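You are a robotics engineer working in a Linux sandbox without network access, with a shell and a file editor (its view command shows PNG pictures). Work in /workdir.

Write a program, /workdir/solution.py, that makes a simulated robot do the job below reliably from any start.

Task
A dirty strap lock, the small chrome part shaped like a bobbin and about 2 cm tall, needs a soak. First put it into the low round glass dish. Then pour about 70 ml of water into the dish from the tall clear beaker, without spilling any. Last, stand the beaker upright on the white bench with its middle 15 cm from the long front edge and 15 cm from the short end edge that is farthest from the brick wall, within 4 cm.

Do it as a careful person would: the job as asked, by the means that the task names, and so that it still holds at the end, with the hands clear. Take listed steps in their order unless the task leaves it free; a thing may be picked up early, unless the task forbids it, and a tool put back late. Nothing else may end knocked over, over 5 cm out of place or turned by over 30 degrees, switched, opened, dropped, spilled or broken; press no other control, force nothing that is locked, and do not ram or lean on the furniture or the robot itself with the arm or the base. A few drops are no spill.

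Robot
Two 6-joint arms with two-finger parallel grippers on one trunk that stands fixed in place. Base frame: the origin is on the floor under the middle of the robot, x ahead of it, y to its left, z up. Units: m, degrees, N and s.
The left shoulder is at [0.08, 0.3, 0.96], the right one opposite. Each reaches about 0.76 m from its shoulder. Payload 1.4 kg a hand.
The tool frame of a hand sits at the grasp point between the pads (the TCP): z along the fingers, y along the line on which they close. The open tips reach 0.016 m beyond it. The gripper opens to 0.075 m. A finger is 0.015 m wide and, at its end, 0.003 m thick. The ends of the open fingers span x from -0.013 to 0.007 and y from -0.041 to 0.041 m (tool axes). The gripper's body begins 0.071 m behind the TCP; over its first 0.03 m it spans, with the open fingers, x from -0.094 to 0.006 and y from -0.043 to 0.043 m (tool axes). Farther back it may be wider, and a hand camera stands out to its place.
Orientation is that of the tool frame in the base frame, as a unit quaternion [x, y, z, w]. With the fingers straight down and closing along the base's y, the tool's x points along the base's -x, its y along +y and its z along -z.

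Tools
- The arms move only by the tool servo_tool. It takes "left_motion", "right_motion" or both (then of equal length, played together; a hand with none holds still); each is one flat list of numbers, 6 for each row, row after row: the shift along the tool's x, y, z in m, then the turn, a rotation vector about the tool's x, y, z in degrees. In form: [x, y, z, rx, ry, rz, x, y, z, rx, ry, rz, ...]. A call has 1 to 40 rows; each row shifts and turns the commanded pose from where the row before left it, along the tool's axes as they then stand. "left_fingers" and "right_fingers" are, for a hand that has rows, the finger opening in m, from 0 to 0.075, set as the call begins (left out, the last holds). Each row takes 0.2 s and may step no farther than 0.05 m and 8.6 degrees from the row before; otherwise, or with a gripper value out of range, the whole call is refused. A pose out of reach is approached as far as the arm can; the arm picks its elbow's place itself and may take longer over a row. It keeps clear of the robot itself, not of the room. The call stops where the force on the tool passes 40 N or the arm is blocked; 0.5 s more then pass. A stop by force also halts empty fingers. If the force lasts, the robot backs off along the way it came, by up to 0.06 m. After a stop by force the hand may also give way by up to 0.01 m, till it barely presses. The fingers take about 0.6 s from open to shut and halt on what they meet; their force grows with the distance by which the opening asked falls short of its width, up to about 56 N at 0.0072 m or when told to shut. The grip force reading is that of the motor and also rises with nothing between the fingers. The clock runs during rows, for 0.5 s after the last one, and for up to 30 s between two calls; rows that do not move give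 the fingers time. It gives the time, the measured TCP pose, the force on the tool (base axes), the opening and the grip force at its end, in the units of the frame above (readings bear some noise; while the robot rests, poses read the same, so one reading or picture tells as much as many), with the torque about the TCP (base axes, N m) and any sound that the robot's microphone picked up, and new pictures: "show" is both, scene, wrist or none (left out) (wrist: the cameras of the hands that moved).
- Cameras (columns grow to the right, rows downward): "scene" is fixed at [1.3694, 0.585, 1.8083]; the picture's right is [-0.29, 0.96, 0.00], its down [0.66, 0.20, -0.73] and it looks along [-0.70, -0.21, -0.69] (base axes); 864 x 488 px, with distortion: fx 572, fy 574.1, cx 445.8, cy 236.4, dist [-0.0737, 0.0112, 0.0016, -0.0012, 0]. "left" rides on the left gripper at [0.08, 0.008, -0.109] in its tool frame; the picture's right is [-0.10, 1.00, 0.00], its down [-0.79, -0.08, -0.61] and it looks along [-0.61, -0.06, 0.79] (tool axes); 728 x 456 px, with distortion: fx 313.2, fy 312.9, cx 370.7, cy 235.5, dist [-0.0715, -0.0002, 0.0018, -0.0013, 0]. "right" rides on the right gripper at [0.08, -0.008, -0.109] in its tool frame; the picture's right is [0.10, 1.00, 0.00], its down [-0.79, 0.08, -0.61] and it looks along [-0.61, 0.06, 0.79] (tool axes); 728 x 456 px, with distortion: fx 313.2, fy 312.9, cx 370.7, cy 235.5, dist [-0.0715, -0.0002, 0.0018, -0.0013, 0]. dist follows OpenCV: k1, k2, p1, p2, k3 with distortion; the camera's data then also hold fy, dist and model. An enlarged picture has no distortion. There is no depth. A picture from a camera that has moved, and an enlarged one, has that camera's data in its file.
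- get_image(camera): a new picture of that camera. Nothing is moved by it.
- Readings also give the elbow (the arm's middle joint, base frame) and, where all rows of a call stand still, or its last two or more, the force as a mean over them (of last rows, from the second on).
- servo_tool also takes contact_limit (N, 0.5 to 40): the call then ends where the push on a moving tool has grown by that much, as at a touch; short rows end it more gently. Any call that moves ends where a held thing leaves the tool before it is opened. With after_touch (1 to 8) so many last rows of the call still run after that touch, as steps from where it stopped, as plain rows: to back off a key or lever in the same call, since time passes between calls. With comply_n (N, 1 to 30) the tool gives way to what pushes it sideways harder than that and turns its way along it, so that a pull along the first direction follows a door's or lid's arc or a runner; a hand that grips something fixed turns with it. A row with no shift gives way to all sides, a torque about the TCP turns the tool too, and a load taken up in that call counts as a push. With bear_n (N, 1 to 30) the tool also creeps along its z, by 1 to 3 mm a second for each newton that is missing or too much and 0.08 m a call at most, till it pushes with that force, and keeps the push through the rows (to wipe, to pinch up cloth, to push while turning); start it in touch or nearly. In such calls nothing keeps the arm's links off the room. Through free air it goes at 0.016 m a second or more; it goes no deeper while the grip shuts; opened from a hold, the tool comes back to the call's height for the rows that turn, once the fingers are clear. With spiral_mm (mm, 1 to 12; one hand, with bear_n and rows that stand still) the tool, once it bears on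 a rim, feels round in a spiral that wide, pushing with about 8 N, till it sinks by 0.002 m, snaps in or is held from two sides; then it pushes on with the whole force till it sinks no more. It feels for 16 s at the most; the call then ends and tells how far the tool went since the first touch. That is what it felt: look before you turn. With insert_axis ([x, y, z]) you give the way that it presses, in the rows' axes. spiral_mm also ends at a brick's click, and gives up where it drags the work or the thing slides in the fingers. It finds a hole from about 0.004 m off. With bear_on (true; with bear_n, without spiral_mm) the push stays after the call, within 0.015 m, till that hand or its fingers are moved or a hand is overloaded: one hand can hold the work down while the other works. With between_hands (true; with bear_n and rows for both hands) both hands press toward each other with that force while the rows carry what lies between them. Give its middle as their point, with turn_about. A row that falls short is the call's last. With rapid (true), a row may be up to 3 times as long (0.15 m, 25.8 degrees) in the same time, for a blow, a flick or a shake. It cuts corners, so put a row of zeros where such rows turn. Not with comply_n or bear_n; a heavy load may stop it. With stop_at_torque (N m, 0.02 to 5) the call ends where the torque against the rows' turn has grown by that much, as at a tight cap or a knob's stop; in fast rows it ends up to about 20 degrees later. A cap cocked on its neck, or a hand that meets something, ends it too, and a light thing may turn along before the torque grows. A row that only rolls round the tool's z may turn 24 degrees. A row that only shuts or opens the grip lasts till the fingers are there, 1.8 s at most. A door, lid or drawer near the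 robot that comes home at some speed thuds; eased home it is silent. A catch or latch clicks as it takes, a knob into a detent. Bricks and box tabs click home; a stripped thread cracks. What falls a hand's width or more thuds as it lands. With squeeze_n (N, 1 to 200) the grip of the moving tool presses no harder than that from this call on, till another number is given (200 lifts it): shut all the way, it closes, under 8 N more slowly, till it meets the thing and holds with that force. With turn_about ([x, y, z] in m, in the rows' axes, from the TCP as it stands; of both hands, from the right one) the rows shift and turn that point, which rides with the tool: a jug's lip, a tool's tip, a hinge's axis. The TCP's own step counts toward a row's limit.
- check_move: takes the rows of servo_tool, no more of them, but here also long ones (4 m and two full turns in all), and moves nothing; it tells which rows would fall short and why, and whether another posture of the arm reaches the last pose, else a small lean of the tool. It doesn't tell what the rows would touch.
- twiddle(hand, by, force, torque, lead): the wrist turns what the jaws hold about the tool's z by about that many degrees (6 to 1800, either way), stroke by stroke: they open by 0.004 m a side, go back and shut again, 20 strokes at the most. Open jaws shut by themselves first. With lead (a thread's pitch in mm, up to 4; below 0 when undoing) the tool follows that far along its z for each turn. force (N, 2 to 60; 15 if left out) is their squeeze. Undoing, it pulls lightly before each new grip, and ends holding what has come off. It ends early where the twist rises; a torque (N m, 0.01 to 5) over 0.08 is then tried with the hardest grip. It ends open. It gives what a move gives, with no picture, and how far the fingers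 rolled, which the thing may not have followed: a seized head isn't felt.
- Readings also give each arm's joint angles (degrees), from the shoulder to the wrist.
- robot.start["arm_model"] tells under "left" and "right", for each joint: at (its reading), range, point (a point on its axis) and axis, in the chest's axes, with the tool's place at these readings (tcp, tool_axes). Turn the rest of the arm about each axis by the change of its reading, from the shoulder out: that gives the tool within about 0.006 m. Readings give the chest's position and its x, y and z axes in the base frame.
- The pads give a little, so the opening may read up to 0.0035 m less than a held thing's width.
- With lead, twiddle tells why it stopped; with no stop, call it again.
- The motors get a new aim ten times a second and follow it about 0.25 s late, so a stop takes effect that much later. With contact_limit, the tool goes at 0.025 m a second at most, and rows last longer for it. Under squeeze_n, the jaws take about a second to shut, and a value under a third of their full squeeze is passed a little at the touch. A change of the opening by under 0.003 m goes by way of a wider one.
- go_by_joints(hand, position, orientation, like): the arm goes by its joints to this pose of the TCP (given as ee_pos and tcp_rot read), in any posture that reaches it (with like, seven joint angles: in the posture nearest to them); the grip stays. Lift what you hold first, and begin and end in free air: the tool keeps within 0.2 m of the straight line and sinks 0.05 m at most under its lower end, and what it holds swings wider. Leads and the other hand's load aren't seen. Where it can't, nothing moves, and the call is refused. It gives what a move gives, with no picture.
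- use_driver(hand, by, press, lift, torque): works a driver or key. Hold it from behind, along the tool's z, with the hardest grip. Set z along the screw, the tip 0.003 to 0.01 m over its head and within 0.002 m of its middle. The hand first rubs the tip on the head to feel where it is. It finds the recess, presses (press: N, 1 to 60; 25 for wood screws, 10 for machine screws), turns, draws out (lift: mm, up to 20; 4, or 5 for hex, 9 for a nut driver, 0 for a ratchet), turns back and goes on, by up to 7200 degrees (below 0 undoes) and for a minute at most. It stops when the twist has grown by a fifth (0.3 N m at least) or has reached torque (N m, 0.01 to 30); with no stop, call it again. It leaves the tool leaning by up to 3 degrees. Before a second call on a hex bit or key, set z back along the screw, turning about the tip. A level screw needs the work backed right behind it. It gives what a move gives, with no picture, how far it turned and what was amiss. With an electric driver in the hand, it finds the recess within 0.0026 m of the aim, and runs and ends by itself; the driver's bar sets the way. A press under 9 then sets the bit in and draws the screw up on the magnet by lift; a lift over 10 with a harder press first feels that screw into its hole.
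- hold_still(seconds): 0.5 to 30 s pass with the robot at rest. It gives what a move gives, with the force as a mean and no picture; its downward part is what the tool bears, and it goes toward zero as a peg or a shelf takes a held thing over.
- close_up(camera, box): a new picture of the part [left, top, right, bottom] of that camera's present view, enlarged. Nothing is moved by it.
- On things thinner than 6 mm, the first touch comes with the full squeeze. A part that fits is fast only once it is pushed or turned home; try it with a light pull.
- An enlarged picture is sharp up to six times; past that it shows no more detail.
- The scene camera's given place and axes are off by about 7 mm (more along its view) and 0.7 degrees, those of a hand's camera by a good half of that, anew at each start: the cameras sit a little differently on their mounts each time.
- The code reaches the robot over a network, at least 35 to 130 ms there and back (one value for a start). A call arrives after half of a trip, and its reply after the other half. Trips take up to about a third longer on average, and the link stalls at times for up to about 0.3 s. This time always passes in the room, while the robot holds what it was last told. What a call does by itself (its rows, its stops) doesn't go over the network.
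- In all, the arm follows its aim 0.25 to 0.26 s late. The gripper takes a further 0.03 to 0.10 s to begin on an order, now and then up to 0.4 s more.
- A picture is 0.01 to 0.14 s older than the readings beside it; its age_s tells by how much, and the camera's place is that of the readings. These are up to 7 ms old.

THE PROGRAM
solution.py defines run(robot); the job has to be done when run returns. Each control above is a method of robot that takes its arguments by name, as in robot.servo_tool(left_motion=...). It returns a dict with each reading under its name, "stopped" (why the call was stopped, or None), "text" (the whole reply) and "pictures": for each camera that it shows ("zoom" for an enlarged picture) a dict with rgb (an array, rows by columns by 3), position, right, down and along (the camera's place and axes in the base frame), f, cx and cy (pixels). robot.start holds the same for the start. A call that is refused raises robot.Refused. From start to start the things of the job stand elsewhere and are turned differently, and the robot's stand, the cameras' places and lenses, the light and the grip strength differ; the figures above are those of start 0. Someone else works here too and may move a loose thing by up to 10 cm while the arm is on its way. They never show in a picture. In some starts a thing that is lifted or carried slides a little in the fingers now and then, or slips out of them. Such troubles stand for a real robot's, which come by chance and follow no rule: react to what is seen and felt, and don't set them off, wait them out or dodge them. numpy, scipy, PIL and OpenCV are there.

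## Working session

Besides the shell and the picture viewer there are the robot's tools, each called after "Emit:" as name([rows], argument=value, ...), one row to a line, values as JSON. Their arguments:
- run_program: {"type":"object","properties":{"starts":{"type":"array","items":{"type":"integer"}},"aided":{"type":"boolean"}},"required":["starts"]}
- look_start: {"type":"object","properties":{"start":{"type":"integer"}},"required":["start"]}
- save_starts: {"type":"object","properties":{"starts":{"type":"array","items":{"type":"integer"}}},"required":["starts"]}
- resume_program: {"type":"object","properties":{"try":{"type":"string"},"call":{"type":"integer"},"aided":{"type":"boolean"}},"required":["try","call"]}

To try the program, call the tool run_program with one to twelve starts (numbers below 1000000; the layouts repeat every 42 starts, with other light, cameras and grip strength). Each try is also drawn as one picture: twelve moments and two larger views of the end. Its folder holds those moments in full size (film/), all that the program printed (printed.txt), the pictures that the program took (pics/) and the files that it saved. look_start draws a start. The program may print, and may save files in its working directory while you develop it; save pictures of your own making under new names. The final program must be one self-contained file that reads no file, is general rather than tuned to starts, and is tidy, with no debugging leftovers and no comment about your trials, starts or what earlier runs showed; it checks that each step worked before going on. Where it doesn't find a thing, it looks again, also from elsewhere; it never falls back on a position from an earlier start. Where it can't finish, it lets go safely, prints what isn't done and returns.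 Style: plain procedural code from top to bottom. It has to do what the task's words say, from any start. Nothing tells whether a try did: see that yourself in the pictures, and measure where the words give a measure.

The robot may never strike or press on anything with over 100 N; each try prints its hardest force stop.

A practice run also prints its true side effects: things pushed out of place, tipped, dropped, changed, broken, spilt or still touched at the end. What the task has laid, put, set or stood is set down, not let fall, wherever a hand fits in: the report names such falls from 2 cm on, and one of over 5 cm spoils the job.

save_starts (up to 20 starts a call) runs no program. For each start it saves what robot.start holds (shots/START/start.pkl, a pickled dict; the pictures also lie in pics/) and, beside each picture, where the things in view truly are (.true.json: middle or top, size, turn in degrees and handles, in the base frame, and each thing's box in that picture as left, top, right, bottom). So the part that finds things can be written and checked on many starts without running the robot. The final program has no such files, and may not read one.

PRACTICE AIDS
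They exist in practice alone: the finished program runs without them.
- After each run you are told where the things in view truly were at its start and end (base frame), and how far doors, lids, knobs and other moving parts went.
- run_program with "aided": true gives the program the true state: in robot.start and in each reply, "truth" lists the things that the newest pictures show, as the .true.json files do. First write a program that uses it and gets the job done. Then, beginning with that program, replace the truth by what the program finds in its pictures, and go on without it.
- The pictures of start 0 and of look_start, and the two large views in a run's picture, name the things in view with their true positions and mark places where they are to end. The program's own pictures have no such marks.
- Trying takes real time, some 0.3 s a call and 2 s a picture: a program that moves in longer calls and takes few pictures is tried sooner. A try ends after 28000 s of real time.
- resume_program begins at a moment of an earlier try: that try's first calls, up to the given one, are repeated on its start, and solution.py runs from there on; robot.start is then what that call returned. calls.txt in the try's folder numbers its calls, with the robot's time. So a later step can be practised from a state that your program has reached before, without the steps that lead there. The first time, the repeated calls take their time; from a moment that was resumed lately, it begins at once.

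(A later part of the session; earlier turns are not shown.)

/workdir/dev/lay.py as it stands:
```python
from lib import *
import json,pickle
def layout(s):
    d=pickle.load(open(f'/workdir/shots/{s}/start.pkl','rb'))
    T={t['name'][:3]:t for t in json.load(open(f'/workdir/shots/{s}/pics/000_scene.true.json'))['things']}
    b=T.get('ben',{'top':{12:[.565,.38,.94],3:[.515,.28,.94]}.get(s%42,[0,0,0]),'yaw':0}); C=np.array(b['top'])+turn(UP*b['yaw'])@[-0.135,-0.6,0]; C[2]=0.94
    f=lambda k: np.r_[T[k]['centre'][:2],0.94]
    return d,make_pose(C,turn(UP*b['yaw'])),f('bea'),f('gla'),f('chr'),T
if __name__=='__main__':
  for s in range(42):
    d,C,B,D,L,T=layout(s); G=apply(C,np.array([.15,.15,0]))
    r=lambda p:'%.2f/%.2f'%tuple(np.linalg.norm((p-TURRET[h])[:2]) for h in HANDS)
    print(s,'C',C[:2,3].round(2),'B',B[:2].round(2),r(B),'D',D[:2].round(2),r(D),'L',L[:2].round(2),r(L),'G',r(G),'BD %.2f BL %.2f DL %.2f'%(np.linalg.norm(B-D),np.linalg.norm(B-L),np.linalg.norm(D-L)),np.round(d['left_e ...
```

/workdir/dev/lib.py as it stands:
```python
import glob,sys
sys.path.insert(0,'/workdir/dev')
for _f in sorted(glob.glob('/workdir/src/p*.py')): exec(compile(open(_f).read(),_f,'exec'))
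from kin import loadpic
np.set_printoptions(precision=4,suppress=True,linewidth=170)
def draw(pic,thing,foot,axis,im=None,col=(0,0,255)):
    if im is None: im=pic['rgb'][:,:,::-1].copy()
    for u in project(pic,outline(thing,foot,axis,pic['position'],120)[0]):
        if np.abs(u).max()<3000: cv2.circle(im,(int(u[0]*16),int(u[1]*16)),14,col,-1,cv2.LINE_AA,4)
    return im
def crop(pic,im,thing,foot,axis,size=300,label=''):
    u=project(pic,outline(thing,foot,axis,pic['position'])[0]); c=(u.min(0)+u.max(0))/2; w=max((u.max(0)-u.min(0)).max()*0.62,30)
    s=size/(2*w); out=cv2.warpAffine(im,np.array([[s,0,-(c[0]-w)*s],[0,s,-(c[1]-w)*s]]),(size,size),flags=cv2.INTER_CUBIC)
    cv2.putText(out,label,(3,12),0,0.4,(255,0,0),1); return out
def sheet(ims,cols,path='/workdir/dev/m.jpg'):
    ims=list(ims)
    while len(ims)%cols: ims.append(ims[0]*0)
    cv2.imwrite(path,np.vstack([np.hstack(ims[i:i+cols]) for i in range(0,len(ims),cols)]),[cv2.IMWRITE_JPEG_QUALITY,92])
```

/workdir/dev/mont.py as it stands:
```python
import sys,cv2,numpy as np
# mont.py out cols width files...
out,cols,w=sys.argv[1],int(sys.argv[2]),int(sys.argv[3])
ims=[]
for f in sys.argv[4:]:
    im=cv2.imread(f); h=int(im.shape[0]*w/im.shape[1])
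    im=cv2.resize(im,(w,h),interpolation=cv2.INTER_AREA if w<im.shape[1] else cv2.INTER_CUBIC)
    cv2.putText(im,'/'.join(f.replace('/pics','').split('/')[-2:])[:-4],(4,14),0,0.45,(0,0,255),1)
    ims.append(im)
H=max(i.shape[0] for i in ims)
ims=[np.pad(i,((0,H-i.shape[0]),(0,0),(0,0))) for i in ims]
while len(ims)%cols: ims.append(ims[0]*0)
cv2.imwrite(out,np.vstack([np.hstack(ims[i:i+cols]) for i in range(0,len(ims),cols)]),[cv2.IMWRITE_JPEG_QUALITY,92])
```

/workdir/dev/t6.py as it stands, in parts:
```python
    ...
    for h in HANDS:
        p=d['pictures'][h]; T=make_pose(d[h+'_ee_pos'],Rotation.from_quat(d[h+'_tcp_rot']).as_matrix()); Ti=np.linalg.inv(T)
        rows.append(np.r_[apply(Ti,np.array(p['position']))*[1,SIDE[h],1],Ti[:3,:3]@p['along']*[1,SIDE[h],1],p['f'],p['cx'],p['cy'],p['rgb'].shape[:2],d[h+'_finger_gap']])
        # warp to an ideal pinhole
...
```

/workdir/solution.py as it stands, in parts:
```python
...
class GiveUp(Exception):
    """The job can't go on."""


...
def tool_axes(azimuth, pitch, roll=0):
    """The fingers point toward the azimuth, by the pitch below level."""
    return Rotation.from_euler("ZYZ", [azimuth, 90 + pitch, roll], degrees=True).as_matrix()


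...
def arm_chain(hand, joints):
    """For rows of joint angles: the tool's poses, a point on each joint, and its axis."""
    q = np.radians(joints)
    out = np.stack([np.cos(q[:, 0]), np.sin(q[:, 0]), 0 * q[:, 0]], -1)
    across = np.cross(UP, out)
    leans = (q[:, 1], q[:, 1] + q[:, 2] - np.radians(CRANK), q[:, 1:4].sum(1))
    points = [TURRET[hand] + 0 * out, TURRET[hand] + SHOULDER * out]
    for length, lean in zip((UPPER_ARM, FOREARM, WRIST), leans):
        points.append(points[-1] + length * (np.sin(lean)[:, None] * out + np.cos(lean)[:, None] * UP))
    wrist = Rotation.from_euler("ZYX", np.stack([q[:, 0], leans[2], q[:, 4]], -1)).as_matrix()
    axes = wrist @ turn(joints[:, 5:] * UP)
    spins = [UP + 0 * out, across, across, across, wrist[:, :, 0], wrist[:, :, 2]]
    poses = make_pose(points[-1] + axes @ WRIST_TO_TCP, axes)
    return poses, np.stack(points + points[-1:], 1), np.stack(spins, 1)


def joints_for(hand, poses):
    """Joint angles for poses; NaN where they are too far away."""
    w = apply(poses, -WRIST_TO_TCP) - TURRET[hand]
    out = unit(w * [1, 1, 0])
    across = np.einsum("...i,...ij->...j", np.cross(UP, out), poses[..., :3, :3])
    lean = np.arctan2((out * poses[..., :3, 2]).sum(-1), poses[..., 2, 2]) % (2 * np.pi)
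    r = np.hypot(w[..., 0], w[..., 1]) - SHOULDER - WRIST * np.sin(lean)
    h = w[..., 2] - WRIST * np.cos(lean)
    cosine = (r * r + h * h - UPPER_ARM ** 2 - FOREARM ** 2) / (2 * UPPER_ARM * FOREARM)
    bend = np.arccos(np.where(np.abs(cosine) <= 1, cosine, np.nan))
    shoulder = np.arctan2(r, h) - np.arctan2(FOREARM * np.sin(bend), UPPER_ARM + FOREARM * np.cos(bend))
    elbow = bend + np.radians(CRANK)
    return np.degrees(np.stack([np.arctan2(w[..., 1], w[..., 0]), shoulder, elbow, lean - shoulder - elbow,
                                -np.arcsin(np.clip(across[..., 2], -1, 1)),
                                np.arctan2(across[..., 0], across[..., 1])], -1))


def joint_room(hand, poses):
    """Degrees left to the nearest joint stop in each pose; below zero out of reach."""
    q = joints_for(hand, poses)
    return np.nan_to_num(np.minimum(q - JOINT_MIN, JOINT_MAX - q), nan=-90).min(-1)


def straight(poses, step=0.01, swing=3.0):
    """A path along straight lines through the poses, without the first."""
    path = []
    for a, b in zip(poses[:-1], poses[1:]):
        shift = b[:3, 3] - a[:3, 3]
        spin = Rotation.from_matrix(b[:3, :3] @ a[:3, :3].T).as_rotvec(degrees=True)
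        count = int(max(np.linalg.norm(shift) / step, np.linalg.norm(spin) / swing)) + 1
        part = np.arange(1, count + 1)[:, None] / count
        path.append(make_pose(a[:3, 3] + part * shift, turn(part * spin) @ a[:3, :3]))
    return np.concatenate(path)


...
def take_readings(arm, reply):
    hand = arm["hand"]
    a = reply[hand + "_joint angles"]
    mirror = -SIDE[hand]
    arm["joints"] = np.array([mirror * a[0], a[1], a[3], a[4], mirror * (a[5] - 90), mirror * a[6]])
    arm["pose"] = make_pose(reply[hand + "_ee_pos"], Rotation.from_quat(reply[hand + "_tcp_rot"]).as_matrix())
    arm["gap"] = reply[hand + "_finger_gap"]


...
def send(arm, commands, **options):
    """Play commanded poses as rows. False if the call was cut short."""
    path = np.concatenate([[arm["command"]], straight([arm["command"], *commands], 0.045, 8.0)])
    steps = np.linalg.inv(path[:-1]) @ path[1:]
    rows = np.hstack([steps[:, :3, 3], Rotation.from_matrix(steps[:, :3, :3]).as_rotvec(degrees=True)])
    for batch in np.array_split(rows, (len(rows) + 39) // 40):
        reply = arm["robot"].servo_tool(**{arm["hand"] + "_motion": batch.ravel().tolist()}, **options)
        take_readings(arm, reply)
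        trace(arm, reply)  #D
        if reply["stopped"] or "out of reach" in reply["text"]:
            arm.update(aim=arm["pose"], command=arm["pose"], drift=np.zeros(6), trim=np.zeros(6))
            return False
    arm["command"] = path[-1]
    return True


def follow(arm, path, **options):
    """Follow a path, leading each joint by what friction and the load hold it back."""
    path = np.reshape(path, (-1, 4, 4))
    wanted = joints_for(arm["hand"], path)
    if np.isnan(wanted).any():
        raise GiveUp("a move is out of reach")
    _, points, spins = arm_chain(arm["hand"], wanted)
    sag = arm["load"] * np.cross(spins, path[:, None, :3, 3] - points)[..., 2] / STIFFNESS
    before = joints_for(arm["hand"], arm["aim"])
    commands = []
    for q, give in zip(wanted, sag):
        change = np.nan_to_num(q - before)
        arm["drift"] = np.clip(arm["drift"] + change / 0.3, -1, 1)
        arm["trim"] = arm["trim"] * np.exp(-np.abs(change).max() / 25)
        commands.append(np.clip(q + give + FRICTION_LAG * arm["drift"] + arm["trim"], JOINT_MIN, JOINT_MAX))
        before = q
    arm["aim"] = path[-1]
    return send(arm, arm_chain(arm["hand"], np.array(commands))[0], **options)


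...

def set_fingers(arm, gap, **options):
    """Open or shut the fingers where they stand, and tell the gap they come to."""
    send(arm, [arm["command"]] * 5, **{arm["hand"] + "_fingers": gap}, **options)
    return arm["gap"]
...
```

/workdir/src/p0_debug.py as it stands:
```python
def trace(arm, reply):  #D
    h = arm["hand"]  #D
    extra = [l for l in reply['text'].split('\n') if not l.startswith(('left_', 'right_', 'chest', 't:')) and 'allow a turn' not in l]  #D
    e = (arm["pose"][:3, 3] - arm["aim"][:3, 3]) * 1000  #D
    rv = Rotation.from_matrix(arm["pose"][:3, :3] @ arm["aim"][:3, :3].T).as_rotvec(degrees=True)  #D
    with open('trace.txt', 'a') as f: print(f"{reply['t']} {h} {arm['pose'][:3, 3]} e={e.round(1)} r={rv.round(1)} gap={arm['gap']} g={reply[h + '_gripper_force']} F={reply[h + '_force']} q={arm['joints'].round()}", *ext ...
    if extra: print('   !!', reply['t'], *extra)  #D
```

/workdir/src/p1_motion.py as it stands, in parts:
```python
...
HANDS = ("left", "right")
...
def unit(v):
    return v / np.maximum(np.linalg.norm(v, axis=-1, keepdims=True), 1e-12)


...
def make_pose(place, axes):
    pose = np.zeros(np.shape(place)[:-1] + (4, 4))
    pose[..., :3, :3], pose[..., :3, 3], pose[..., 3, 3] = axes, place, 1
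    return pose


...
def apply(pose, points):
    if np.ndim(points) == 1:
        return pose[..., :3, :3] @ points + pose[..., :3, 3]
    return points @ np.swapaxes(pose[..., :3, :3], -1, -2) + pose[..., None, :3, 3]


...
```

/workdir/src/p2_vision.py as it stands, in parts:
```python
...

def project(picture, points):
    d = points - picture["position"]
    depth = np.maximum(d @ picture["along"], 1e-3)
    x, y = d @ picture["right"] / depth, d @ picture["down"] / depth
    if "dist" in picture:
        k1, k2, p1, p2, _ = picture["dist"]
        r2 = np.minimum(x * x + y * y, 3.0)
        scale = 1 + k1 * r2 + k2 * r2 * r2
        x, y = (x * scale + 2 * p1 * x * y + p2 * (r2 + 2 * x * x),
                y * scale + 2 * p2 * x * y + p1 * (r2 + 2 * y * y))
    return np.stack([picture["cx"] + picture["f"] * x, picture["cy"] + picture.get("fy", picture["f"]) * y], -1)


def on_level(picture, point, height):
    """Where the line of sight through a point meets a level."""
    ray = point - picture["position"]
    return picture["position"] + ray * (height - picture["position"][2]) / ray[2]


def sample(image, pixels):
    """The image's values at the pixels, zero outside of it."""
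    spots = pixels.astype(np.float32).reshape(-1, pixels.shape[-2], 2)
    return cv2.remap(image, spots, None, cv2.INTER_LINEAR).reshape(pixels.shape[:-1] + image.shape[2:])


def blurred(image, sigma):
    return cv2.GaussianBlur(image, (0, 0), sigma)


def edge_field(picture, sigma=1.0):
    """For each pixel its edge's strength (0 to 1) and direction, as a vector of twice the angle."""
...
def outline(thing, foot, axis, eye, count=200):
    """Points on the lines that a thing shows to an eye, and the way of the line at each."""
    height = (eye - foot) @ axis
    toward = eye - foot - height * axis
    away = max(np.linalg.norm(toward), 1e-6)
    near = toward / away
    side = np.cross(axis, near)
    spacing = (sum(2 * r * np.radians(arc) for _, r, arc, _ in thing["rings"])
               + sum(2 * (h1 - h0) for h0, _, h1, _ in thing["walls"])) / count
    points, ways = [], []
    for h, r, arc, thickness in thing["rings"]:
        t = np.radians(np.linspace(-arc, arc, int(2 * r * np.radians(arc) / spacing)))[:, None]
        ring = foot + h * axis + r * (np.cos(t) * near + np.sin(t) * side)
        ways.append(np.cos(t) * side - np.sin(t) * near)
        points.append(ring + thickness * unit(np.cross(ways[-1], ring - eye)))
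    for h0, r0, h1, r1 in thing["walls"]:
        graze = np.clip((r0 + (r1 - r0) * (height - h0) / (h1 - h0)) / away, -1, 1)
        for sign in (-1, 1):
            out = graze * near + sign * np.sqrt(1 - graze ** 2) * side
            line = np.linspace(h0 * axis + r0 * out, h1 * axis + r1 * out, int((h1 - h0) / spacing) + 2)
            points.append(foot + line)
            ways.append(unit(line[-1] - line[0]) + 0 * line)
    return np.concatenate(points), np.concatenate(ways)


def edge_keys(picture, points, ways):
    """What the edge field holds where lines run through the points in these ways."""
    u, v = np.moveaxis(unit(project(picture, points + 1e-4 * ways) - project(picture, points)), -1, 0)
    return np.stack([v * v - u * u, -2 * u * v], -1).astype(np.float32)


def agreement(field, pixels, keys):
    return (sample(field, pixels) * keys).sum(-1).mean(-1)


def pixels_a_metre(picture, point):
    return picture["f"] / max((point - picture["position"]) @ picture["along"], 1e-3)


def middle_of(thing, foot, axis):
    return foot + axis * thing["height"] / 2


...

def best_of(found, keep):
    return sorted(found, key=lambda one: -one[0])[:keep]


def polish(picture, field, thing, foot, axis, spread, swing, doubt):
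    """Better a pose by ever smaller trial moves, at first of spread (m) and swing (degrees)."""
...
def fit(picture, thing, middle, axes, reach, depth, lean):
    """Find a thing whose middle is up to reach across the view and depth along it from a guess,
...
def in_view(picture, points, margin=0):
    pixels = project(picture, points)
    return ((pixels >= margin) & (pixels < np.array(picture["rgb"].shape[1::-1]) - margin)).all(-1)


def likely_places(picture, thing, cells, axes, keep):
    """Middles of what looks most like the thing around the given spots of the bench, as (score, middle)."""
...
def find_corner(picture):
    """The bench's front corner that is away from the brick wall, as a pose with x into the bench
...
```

View /workdir/dev/m.jpg

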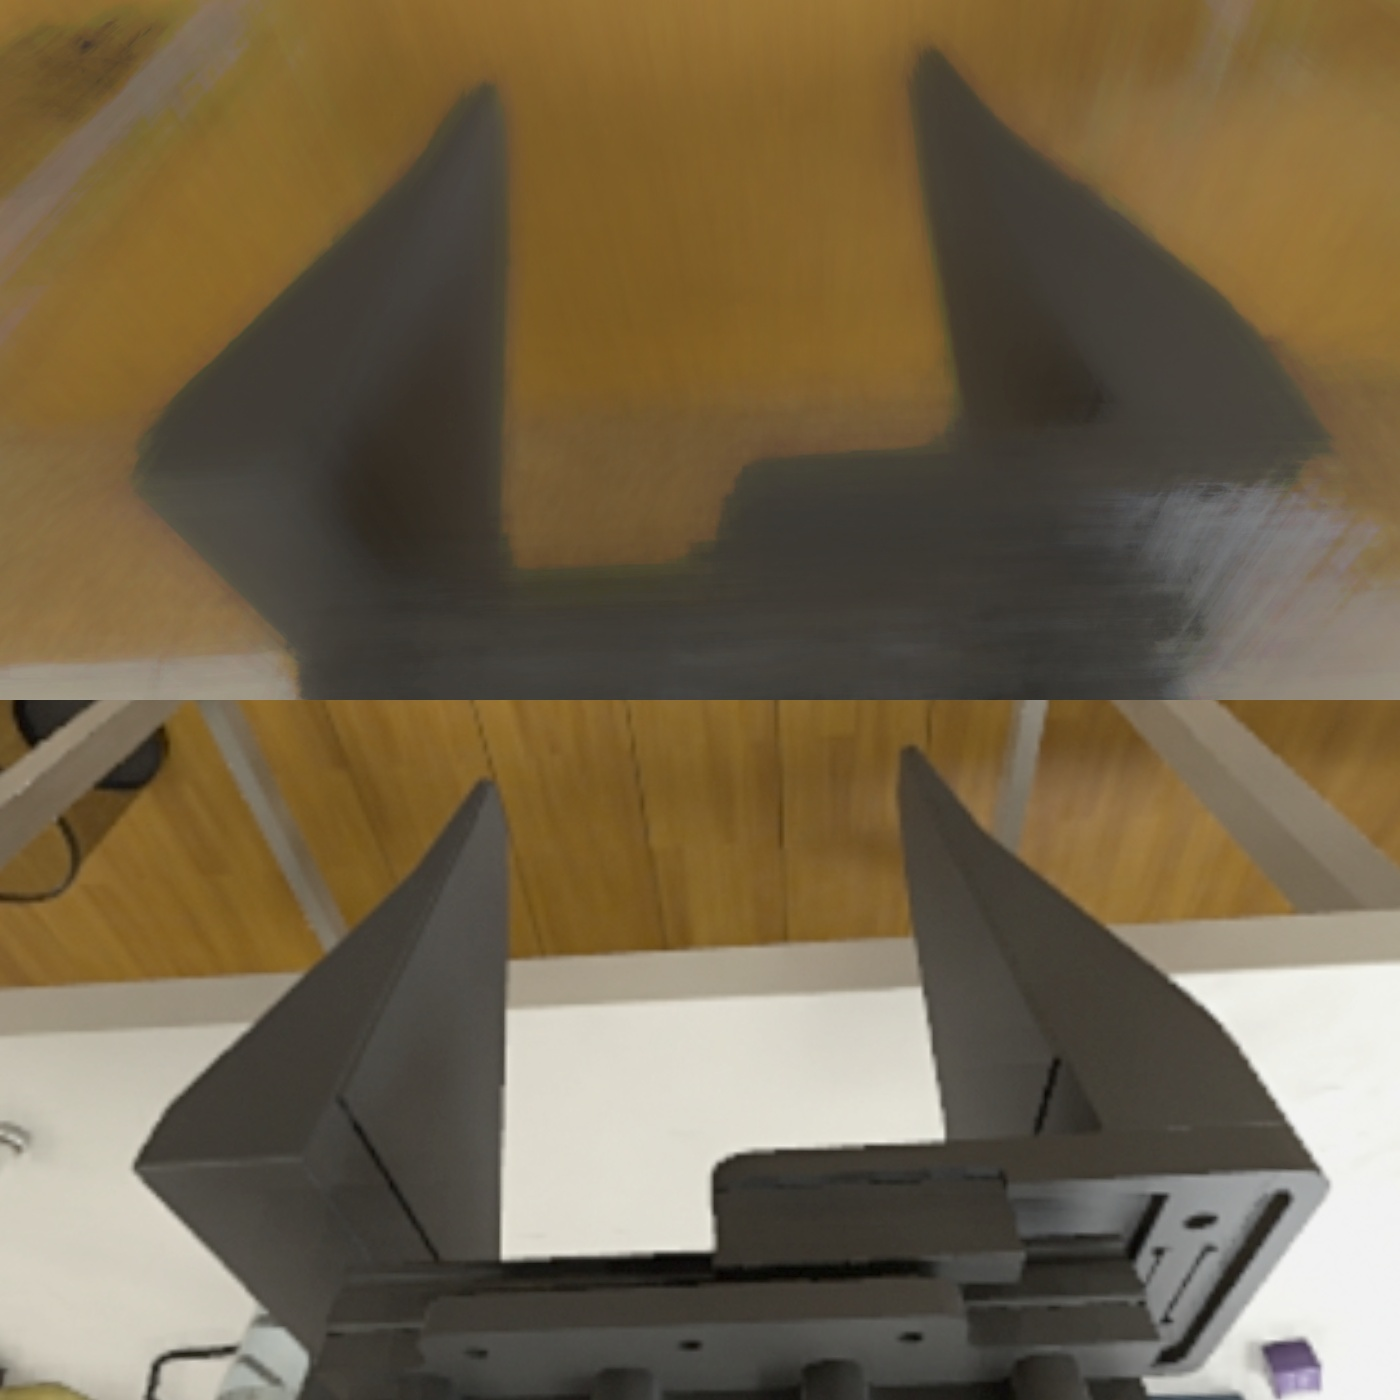

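```bash
cd /workdir; cat > dev/t7.py <<'E'
from lay import *
P=[]
for s in range(60):
    d=layout(s)[0]
    for h in HANDS:
        p=dict(d['pictures'][h]); T=make_pose(d[h+'_ee_pos'],Rotation.from_quat(d[h+'_tcp_rot']).as_matrix()); Ti=np.linalg.inv(T)
        p['position']=apply(Ti,np.array(p['position']))
        for k in ('right','down','along'): p[k]=Ti[:3,:3]@p[k]
        p['f1']=edge_field(p,1.0); p['f3']=blurred(p['f1'],2.5); P.append(p)
c={k:np.mean([p[k] for p in P[::2]],0) for k in ('position','right','down','along')}
def bp(u,v,ax,val):
    r=c['along']+(u-700)/800*c['right']+(v-150)/800*c['down']; return c['position']+r*(val-c['position'][ax])/r[ax]
for u in [(480,87),(420,165),(170,415),(137,470),(935,48),(995,125),(1225,300),(1330,445),(745,465),(950,445)]: print(u,bp(*u,0,0.005))
for u,s in [((495,85),-1),((507,130),-1),((503,540),-1),((920,48),1),((917,105),1),((958,410),1)]: print(u,bp(*u,1,s*0.0375))
def lines(m):
    L=np.array([[[.005,m[0],.005],[.005,m[1],-.009]],[[.005,m[2],-.018],[.005,m[3],-.048]],[[-.012,.0375,m[4]],[-.055,.0375,m[5]]]])
    L=np.concatenate([L,L*[1,-1,1]]); t=np.linspace(0,1,15)[:,None,None]
    return (L[:,0]*(1-t)+L[:,1]*t).reshape(-1,3),np.tile(unit(L[:,1]-L[:,0]),(15,1))
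def al(p,m,x0=None):
    pts,w=lines(m); k=edge_keys(p,pts,w)
    if x0 is None:
        g=np.stack(np.meshgrid(*[np.arange(-.009,.0091,.0015)]*3),-1).reshape(-1,3)
        x0=g[agreement(p['f3'],project(p,pts+g[:,None]),k).argmax()]
    dice=np.random.default_rng(0)
    for sz in np.geomspace(1e-3,1e-4,8):
        g=x0+dice.normal(size=(100,3))*sz; g[0]=x0; sc=agreement(p['f1'],project(p,pts+g[:,None]),k); x0=g[sc.argmax()]
    return x0,sc.max()
m=np.array([.040,.044,.047,.063,.012,-.033])
for it in range(3):
    R=[al(p,m) for p in P]; X=np.array([r[0] for r in R]); sc=np.array([r[1] for r in R])
    print(m,X[::2].mean(0),X[1::2].mean(0),X.std(0),sc.mean(),np.sort(sc)[:4])
    X-=X.mean(0)
    def cost(m,f): 
        pts,w=lines(m/1000); return -np.mean([agreement(p[f],project(p,pts+x),edge_keys(p,pts,w)) for p,x in zip(P[:40],X)])
    for f in ('f3','f1'): m=optimize.minimize(cost,m*1000,args=(f,),method='Nelder-Mead',options=dict(initial_simplex=m*1000+np.vstack([np.zeros(6),np.eye(6)]),maxfev=300)).x/1000
E
python dev/t7.py
```

```text
(480, 87) [ 0.005  -0.0394  0.0118]
(420, 165) [ 0.005  -0.0443 -0.0101]
(170, 415) [ 0.005  -0.0615 -0.0545]
(137, 470) [ 0.005  -0.0615 -0.0614]
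(935, 48) [0.005  0.0418 0.0121]
(995, 125) [ 0.005   0.0454 -0.0113]
(1225, 300) [ 0.005   0.0608 -0.0475]
(1330, 445) [ 0.005   0.0614 -0.0659]
(745, 465) [ 0.005   0.0051 -0.0647]
(950, 445) [ 0.005   0.0259 -0.0637]
(495, 85) [ 0.0036 -0.0375  0.0144]
(507, 130) [-0.0061 -0.0375  0.0135]
(503, 540) [-0.0483 -0.0375 -0.044 ]
(920, 48) [0.0093 0.0375 0.0056]
(917, 105) [-0.0015  0.0375  0.0045]
(958, 410) [-0.0323  0.0375 -0.0351]
[ 0.04   0.044  0.047  0.063  0.012 -0.033] [ 0.0039  0.0004 -0.0084] [ 0.0035  0.0001 -0.0075] [0.0032 0.0028 0.0038] 0.6312174 [0.4923 0.5534 0.5659 0.5682]
[ 0.0428  0.0454  0.0489  0.0614  0.0046 -0.0453] [ 0.0009  0.0001 -0.0025] [ 0.0003  0.0004 -0.001 ] [0.0033 0.0029 0.004 ] 0.745923 [0.6647 0.6771 0.697  0.7025]
[ 0.0429  0.0454  0.0489  0.0614  0.0039 -0.0468] [ 0.0007  0.0001 -0.0018] [ 0.      0.0004 -0.    ] [0.0034 0.0029 0.004 ] 0.74823767 [0.6615 0.6689 0.6987 0.7024]
```

```bash
cd /workdir; r=runs/010_start1/pics; python dev/mont.py dev/m.jpg 2 800 $r/012_left.png $r/023_left.png $r/060_left.png $r/061_zoom.png $r/057_zoom.png $r/070_zoom.png
```

```text
(no output)
```

View /workdir/dev/m.jpg

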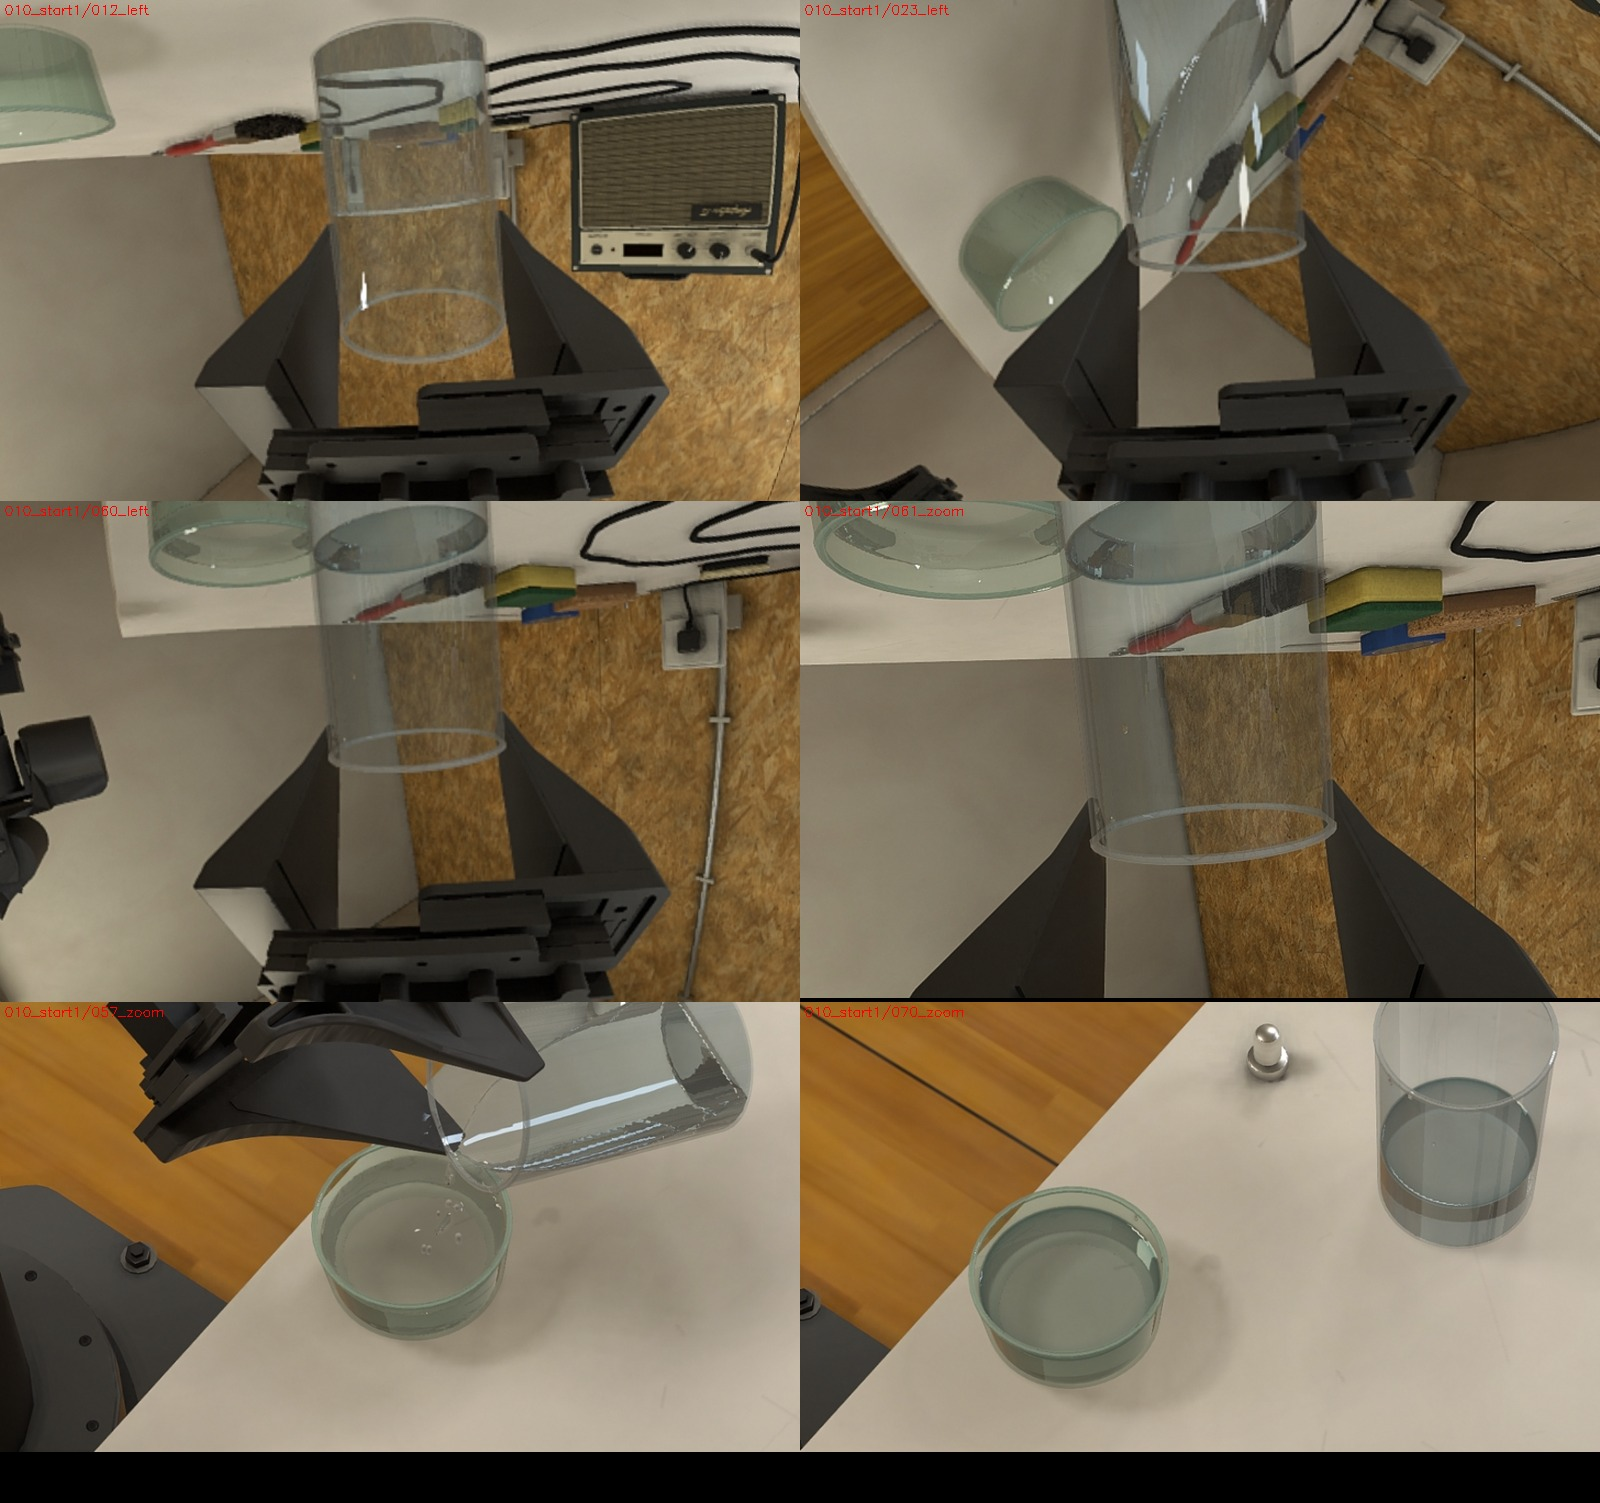

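```bash
cd /workdir; cat runs/011_start16/pics/009_left.json; echo; cat runs/011_start16/pics/011_zoom.json; echo; python -c "
import cv2,scipy,numpy;print(cv2.imread('runs/011_start16/pics/011_zoom.png').shape,cv2.imread('runs/010_start1/pics/070_zoom.png').shape,scipy.__version__,numpy.__version__)"; cut -c1-170 runs/011_start16/calls.txt; ls runs/011_start16; sed -n 1,14p runs/010_start1/trace.txt | cut -c1-200
```

```text
{"position": [0.401, 0.1794, 0.9866], "right": [0.4183, 0.9058, 0.0674], "down": [0.0856, -0.1132, 0.9898], "along": [0.9043, -0.4083, -0.125], "f": 313.2, "cx": 370.7, "cy": 235.5, "fy": 312.9, "dist": [-0.0715, -0.0002, 0.0018, -0.0013, 0], "model": "radial", "age_s": 0.098}
{"position": [0.401, 0.1794, 0.9866], "right": [0.4184, 0.9058, 0.0674], "down": [0.0857, -0.1132, 0.9898], "along": [0.9042, -0.4083, -0.125], "f": 773.1, "cx": 603.6, "cy": 212.1, "age_s": 0.108}
(453, 728, 3) (486, 864, 3) 1.16.1 2.3.5
1 3.2 s servo_tool
2 6.2 s servo_tool
3 6.3 s get_image
4 6.4 s close_up
5 7.6 s servo_tool
6 8.4 s servo_tool
7 9.2 s servo_tool
8 9.3 s get_image
9 9.4 s close_up
10 9.5 s close_up
calls.txt
film
film.png
pics
printed.txt
solution.py
trace.txt
3.2 left [0.3793 0.2989 1.101 ] e=[-0.7 -1.1  1. ] r=[-0.4 -0.  -0.2] gap=0.0749 g=0.0 F=[0.5, 0.8, 0.0] q=[  0. -17. 100.  52.   0.  -0.]
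7.0 left [0.5633 0.1031 1.0146] e=[-2.3 -1.1 -0.4] r=[ 0.1  0.4 -0.2] gap=0.0749 g=0.1 F=[-6.9, 2.6, -1.9] q=[-21.  18.  97.   3.   1.   0.]
7.8 left [0.5658 0.1032 1.0156] e=[ 0.2 -1.   0.6] r=[-0.2 -0.1 -0.3] gap=0.0749 g=0.1 F=[-1.5, 0.8, 1.4] q=[-21.  18.  97.   2.   1.   0.]
10.7 left [0.6119 0.0841 1.0037] e=[-0.2 -1.7  0.7] r=[ 0.  -0.3 -0.3] gap=0.0749 g=0.2 F=[-5.8, 2.2, -0.7] q=[-21.  29.  84.   4.   1.   0.]
12.7 left [0.6122 0.0842 1.0041] e=[ 0.1 -1.6  1.1] r=[ 0.1 -0.2 -0.3] gap=0.0694 g=39.7 F=[-4.3, 2.1, 0.4] q=[-21.  29.  83.   4.   1.   0.]
15.0 left [0.6109 0.0845 1.0277] e=[-1.2 -1.3 -5.3] r=[ 0.3  0.6 -0.5] gap=0.0694 g=40.0 F=[-0.6, 0.9, -4.5] q=[-21.  29.  78.  11.   1.   0.]
16.0 left [0.6115 0.0854 1.0344] e=[-0.6 -0.4  1.4] r=[ 0.1 -0.  -0.3] gap=0.0694 g=40.0 F=[5.1, -2.3, -1.8] q=[-21.  28.  78.  11.   1.   0.]
19.6 left [0.5807 0.0234 1.041 ] e=[-0.8  0.8  5.6] r=[-0.1 -0.6  0. ] gap=0.0694 g=43.7 F=[-4.2, 2.5, -3.2] q=[-23.  30.  73.  16.  22.  12.]
20.4 left [0.5813 0.0222 1.0407] e=[-0.2 -0.4  5.3] r=[-0.3 -0.6 -0.2] gap=0.0694 g=43.3 F=[-5.2, 2.7, -2.9] q=[-23.  30.  73.  16.  23.  12.]
21.2 left [0.5829 0.0209 1.0406] e=[ 1.4 -1.7  5.2] r=[-0.4 -0.7 -0.3] gap=0.0694 g=43.1 F=[-9.4, 4.2, -4.6] q=[-23.  31.  72.  16.  23.  12.]
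22.0 left [0.5829 0.0211 1.0407] e=[ 1.4 -1.5  5.3] r=[-0.5 -0.6 -0.1] gap=0.0694 g=43.6 F=[-2.8, 2.1, -1.3] q=[-23.  31.  72.  15.  23.  12.]
22.9 left [0.583  0.0209 1.0407] e=[ 1.5 -1.7  5.3] r=[-0.5 -0.8 -0.2] gap=0.0694 g=43.1 F=[5.2, -1.3, 3.4] q=[-23.  31.  72.  15.  23.  12.]
28.7 left [ 0.5665 -0.0038  1.0248] e=[-1.7 -1.1 -1. ] r=[-0.5  0.3 -0. ] gap=0.0694 g=43.0 F=[-6.3, 5.6, -4.0] q=[-39.  33.  72.  18. -18.  46.]
29.6 left [ 0.5668 -0.0035  1.0253] e=[-1.4 -0.8 -0.5] r=[ 0.   0.1 -0.3] gap=0.0694 g=43.6 F=[-2.3, 0.6, -0.8] q=[-39.  33.  72.  18. -18.  46.]
```

```bash
cd /workdir; cat > src/p1_motion.py <<'E'
"""Put the strap lock into the dish, pour 70 ml of water on it, and stand the beaker at its place."""

import cv2
import numpy as np
from scipy import ndimage
from scipy.spatial.transform import Rotation

WANTED_ML = 70
BEAKER_PLACE = np.array([0.15, 0.15, 0.0])  # from the bench's front edge and from its end edge


class Retry(Exception):
    """Something is not as expected: look again and plan anew."""


class GiveUp(Exception):
    """The job can't go on."""


# ---------------------------------------------------------------- geometry
# A pose is a 4 x 4 matrix, a path a stack of them. Lengths are in m, angles in degrees.

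UP = np.array([0.0, 0.0, 1.0])
FLAT = np.array([1.0, 1.0, 0.0])


def length(v):
    return np.linalg.norm(v, axis=-1)


def unit(v):
    return v / np.maximum(length(v), 1e-12)[..., None]


def heading(azimuth):
    return np.array([np.cos(np.radians(azimuth)), np.sin(np.radians(azimuth)), 0.0])


def azimuth_of(v):
    return np.degrees(np.arctan2(v[..., 1], v[..., 0]))


def turn(vectors):
    return Rotation.from_rotvec(np.reshape(vectors, (-1, 3)), degrees=True).as_matrix().reshape(np.shape(vectors) + (3,))


def turn_between(a, b):
    return Rotation.from_matrix(b[:3, :3] @ a[:3, :3].T).as_rotvec(degrees=True)


def make_pose(place, axes):
    pose = np.zeros(np.broadcast_shapes(np.shape(place)[:-1], np.shape(axes)[:-2]) + (4, 4))
    pose[..., :3, :3], pose[..., :3, 3], pose[..., 3, 3] = axes, place, 1
    return pose


def tool_axes(azimuth, pitch):
    """The fingers point toward the azimuth, by the pitch below level."""
    return Rotation.from_euler("ZY", [azimuth, 90 + pitch], degrees=True).as_matrix()


def shifted(pose, shift):
    return make_pose(pose[..., :3, 3] + shift, pose[..., :3, :3])


def backed(pose, back, up):
    """A tool pose drawn back on the level, and raised."""
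    return shifted(pose, up * UP - back * unit(pose[..., :3, 2] * FLAT))


def apply(pose, points):
    if np.ndim(points) == 1:
        return pose[..., :3, :3] @ points + pose[..., :3, 3]
    return points @ np.swapaxes(pose[..., :3, :3], -1, -2) + pose[..., None, :3, 3]


def between(a, b, parts):
    parts = parts[:, None]
    return make_pose(a[:3, 3] + parts * (b - a)[:3, 3], turn(parts * turn_between(a, b)) @ a[:3, :3])


def straight(poses, step, swing):
    """A path along straight lines through the poses, without the first."""
    path = []
    for a, b in zip(poses[:-1], poses[1:]):
        count = int(max(length((b - a)[:3, 3]) / step, length(turn_between(a, b)) / swing)) + 1
        path.append(between(a, b, np.arange(1, count + 1) / count))
    return np.concatenate(path)


def best_of(found, keep):
    return sorted(found, key=lambda one: -one[0])[:keep]


# ---------------------------------------------------------------- the arms

HANDS = ("left", "right")
SIDE = {"left": 1, "right": -1}
TURRET = {"left": np.array([0.06, 0.3, 0.96]), "right": np.array([0.06, -0.3, 0.96])}
SHOULDER, UPPER_ARM, FOREARM, WRIST, CRANK = 0.02, 0.264, 0.2522, 0.074, 13.77
WRIST_TO_TCP = np.array([0.044, 0.0, 0.166])
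JOINT_MIN = np.array([-140, -86, CRANK, -86, -86, -109])
JOINT_MAX = np.array([140, 116, 173, 87.5, 86, 109])
STIFFNESS = np.radians([80, 80, 90, 12, 12, 12])  # N m a degree
FRICTION_LAG = np.array([0.25, 0.6, 0.6, 0.5, 0.35, 0.35])
WIDE_OPEN = 0.075


def arm_chain(hand, joints):
    """For rows of joint angles: the tool's poses, a point on each joint, and its axis."""
    q = np.radians(joints)
    out = np.stack([np.cos(q[:, 0]), np.sin(q[:, 0]), 0 * q[:, 0]], -1)
    across = np.cross(UP, out)
    leans = (q[:, 1], q[:, 1] + q[:, 2] - np.radians(CRANK), q[:, 1:4].sum(1))
    points = [TURRET[hand] + 0 * out, TURRET[hand] + SHOULDER * out]
    for link, lean in zip((UPPER_ARM, FOREARM, WRIST), leans):
        points.append(points[-1] + link * (np.sin(lean)[:, None] * out + np.cos(lean)[:, None] * UP))
    wrist = Rotation.from_euler("ZYX", np.stack([q[:, 0], leans[2], q[:, 4]], -1)).as_matrix()
    axes = wrist @ turn(joints[:, 5:] * UP)
    spins = [UP + 0 * out, across, across, across, wrist[:, :, 0], wrist[:, :, 2]]
    poses = make_pose(points[-1] + axes @ WRIST_TO_TCP, axes)
    return poses, np.stack(points + points[-1:], 1), np.stack(spins, 1)


def joints_for(hand, poses):
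    """Joint angles for poses, and by how much the stretched arm falls short of each."""
    w = apply(poses, -WRIST_TO_TCP) - TURRET[hand]
    out = unit(w * FLAT)
    across = np.einsum("...i,...ij->...j", np.cross(UP, out), poses[..., :3, :3])
    lean = np.arctan2((out * poses[..., :3, 2]).sum(-1), poses[..., 2, 2]) % (2 * np.pi)
    r = length(w * FLAT) - SHOULDER - WRIST * np.sin(lean)
    h = w[..., 2] - WRIST * np.cos(lean)
    bend = np.arccos(np.clip((r * r + h * h - UPPER_ARM ** 2 - FOREARM ** 2) / (2 * UPPER_ARM * FOREARM), -1, 1))
    shoulder = np.arctan2(r, h) - np.arctan2(FOREARM * np.sin(bend), UPPER_ARM + FOREARM * np.cos(bend))
    elbow = bend + np.radians(CRANK)
    joints = np.stack([np.arctan2(w[..., 1], w[..., 0]), shoulder, elbow, lean - shoulder - elbow,
                       -np.arcsin(np.clip(across[..., 2], -1, 1)), np.arctan2(across[..., 0], across[..., 1])], -1)
    return np.degrees(joints), np.hypot(r, h) - UPPER_ARM - FOREARM


def take_readings(arm, reply):
    hand = arm["hand"]
    a = reply[hand + "_joint angles"]
    mirror = -SIDE[hand]
    arm["joints"] = np.array([mirror * a[0], a[1], a[3], a[4], mirror * (a[5] - 90), mirror * a[6]])
    arm["read"] = make_pose(reply[hand + "_ee_pos"], Rotation.from_quat(reply[hand + "_tcp_rot"]).as_matrix())
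    arm["gap"] = reply[hand + "_finger_gap"]


def new_arm(robot, hand):
    """aim is the pose that the hand is to read, command what the motors were told so as to get there.
    shift and twist are how the readings differ from the scene camera's frame, in which all plans are made."""
    arm = {"robot": robot, "hand": hand, "held": None, "load": 0.0, "drift": np.zeros(6), "trim": np.zeros(6),
           "shift": np.zeros(3), "twist": np.eye(3)}
    take_readings(arm, robot.start)
    arm["aim"] = arm["command"] = arm["read"]
    return arm


def as_read(arm, poses):
    return make_pose(poses[..., :3, 3] + arm["shift"], poses[..., :3, :3] @ arm["twist"].T)


def where(arm, which="aim"):
    return make_pose(arm[which][:3, 3] - arm["shift"], arm[which][:3, :3] @ arm["twist"])


def send(arm, commands, **options):
    """Play commanded poses as rows."""
    path = np.concatenate([[arm["command"]], straight([arm["command"], *commands], 0.045, 8.0)])
    steps = np.linalg.inv(path[:-1]) @ path[1:]
    rows = np.hstack([steps[:, :3, 3], Rotation.from_matrix(steps[:, :3, :3]).as_rotvec(degrees=True)])
    for batch in np.array_split(rows, (len(rows) + 39) // 40):
        reply = arm["robot"].servo_tool(**{arm["hand"] + "_motion": batch.ravel().tolist()}, **options)
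        take_readings(arm, reply)
        trace(arm, reply)  #D
        if reply["stopped"] or "out of reach" in reply["text"]:
            arm.update(aim=arm["read"], command=arm["read"], drift=np.zeros(6), trim=np.zeros(6))
            raise Retry(f"the {arm['hand']} arm stopped short ({reply['stopped'] or 'out of reach'})")
    arm["command"] = path[-1]


def follow(arm, path, **options):
    """Follow a path, leading each joint by what friction and the load hold it back."""
    path = as_read(arm, np.reshape(path, (-1, 4, 4)))
    wanted, short = joints_for(arm["hand"], path)
    if short.max() > 0.015:
        raise Retry("a move is out of reach")
    _, points, spins = arm_chain(arm["hand"], wanted)
    sag = arm["load"] * np.cross(spins, path[:, None, :3, 3] - points)[..., 2] / STIFFNESS
    changes = np.diff(wanted, axis=0, prepend=[joints_for(arm["hand"], arm["aim"])[0]])
    commands = []
    for q, give, change in zip(wanted, sag, changes):
        arm["drift"] = np.clip(arm["drift"] + change / 0.3, -1, 1)
        arm["trim"] = arm["trim"] * np.exp(-np.abs(change).max() / 25)
        commands.append(np.clip(q + give + FRICTION_LAG * arm["drift"] + arm["trim"], JOINT_MIN, JOINT_MAX))
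    arm["aim"] = path[-1]
    send(arm, arm_chain(arm["hand"], np.array(commands))[0], **options)


def move(arm, poses, step):
    """Go in straight lines through the poses, by a step a row."""
    follow(arm, straight([where(arm), *poses], step, 1 + 180 * step))


def learn_trim(arm, gain):
    error = joints_for(arm["hand"], arm["aim"])[0] - arm["joints"]
    arm["trim"] = np.clip(arm["trim"] + gain * error, -2.5, 2.5)


def settle(arm, tolerance=0.002):
    """Nudge the joints until the hand reads what was aimed at; a degree counts like 2 mm."""
    for _ in range(3):
        if max(length((arm["aim"] - arm["read"])[:3, 3]), 0.002 * length(turn_between(arm["aim"], arm["read"]))) < tolerance:
            break
        learn_trim(arm, 0.8)
        follow(arm, where(arm))


def set_fingers(arm, gap, **options):
    """Open or shut the fingers where they stand."""
    send(arm, [arm["command"]] * 6, **{arm["hand"] + "_fingers": gap}, **options)
E
python - <<'E'
s=open('/workdir/src/p2_vision.py').read()
s=s.replace('''def best_of(found, keep):
    return sorted(found, key=lambda one: -one[0])[:keep]


''','')
i=s.index('def project')
s='''

# ---------------------------------------------------------------- the things
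# All three are round.
# rings: height, radius, degrees that show on either side of the near point from above and from below, half thickness
# walls: height and radius at both ends; inside: the same for the inner wall; sure: the least score of a true sighting
# grips: the fingers' pitch, the TCP's height, how far it stays short of the axis; way: stops before a grip (back, up)

BEAKER = {"name": "beaker", "height": 0.11, "radius": 0.036, "weight": 2.5, "sure": 0.42,
          "rings": [(0.109, 0.0353, 180, 180, 0.001), (0.109, 0.0353, 180, 180, -0.001), (0.0, 0.033, 90, 90, 0)],
          "walls": [(0.002, 0.033, 0.107, 0.0359)], "inside": (0.002, 0.0315, 0.11, 0.0345),
          "grips": [(28, 0.064, 0.002), (34, 0.064, 0.002), (21, 0.075, 0.003), (14, 0.086, 0.004), (7, 0.096, 0.006)],
          "way": [(0.13, 0.05), (0.065, 0.012), (0.035, 0.003)], "open": WIDE_OPEN, "gaps": (0.06, 0.0735), "squeeze": 40}
DISH = {"name": "dish", "height": 0.035, "radius": 0.04, "sure": 0.42,
        "rings": [(0.034, 0.039, 180, 180, 0.0011), (0.034, 0.039, 180, 180, -0.0011), (0.0, 0.034, 90, 90, 0)],
        "walls": [(0.002, 0.035, 0.033, 0.0397)], "inside": (0.003, 0.0325, 0.035, 0.038),
        "grips": [(48, 0.027, 0.001), (42, 0.027, 0.0), (35, 0.031, 0.002), (28, 0.044, 0.014), (22, 0.058, 0.02)],
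        "way": [(0.035, 0.06)]}
LOCK = {"name": "strap lock", "height": 0.024, "radius": 0.009, "weight": 0.0, "sure": 0.47,
        "rings": [(0.0, 0.009, 90, 180, 0), (0.006, 0.009, 135, 90, 0), (0.024, 0.005, 180, 90, 0)],
        "walls": [(0.0, 0.009, 0.006, 0.009), (0.007, 0.006, 0.022, 0.006)],
        "grips": [(48, 0.0225, 0.006), (42, 0.0225, 0.006), (58, 0.023, 0.005), (36, 0.0235, 0.007)],
        "way": [(0.14, 0.12), (0.045, 0.05), (0.018, 0.022)], "open": 0.04, "gaps": (0.006, 0.03), "squeeze": 25}
THINGS = (BEAKER, DISH, LOCK)
LYING_AXES = [unit(heading(azimuth) - 0.16 * UP) for azimuth in range(0, 360, 20)]
LYING_HEIGHT = 0.008  # of the strap lock's middle
BENCH_TOP, BENCH_THICKNESS = 0.94, 0.03


# ---------------------------------------------------------------- finding things in a picture

'''+s[i:]
s=s.replace('''    spacing = (sum(2 * r * np.radians(arc) for _, r, arc, _ in thing["rings"])''','''    rings = [(h, r, above if height > h else below, thickness) for h, r, above, below, thickness in thing["rings"]]
    spacing = (sum(2 * r * np.radians(arc) for _, r, arc, _ in rings)''').replace('''    for h, r, arc, thickness in thing["rings"]:
        t =''','''    for h, r, arc, thickness in rings:
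        t =''')
open('/workdir/src/p2_vision.py','w').write(s)
E
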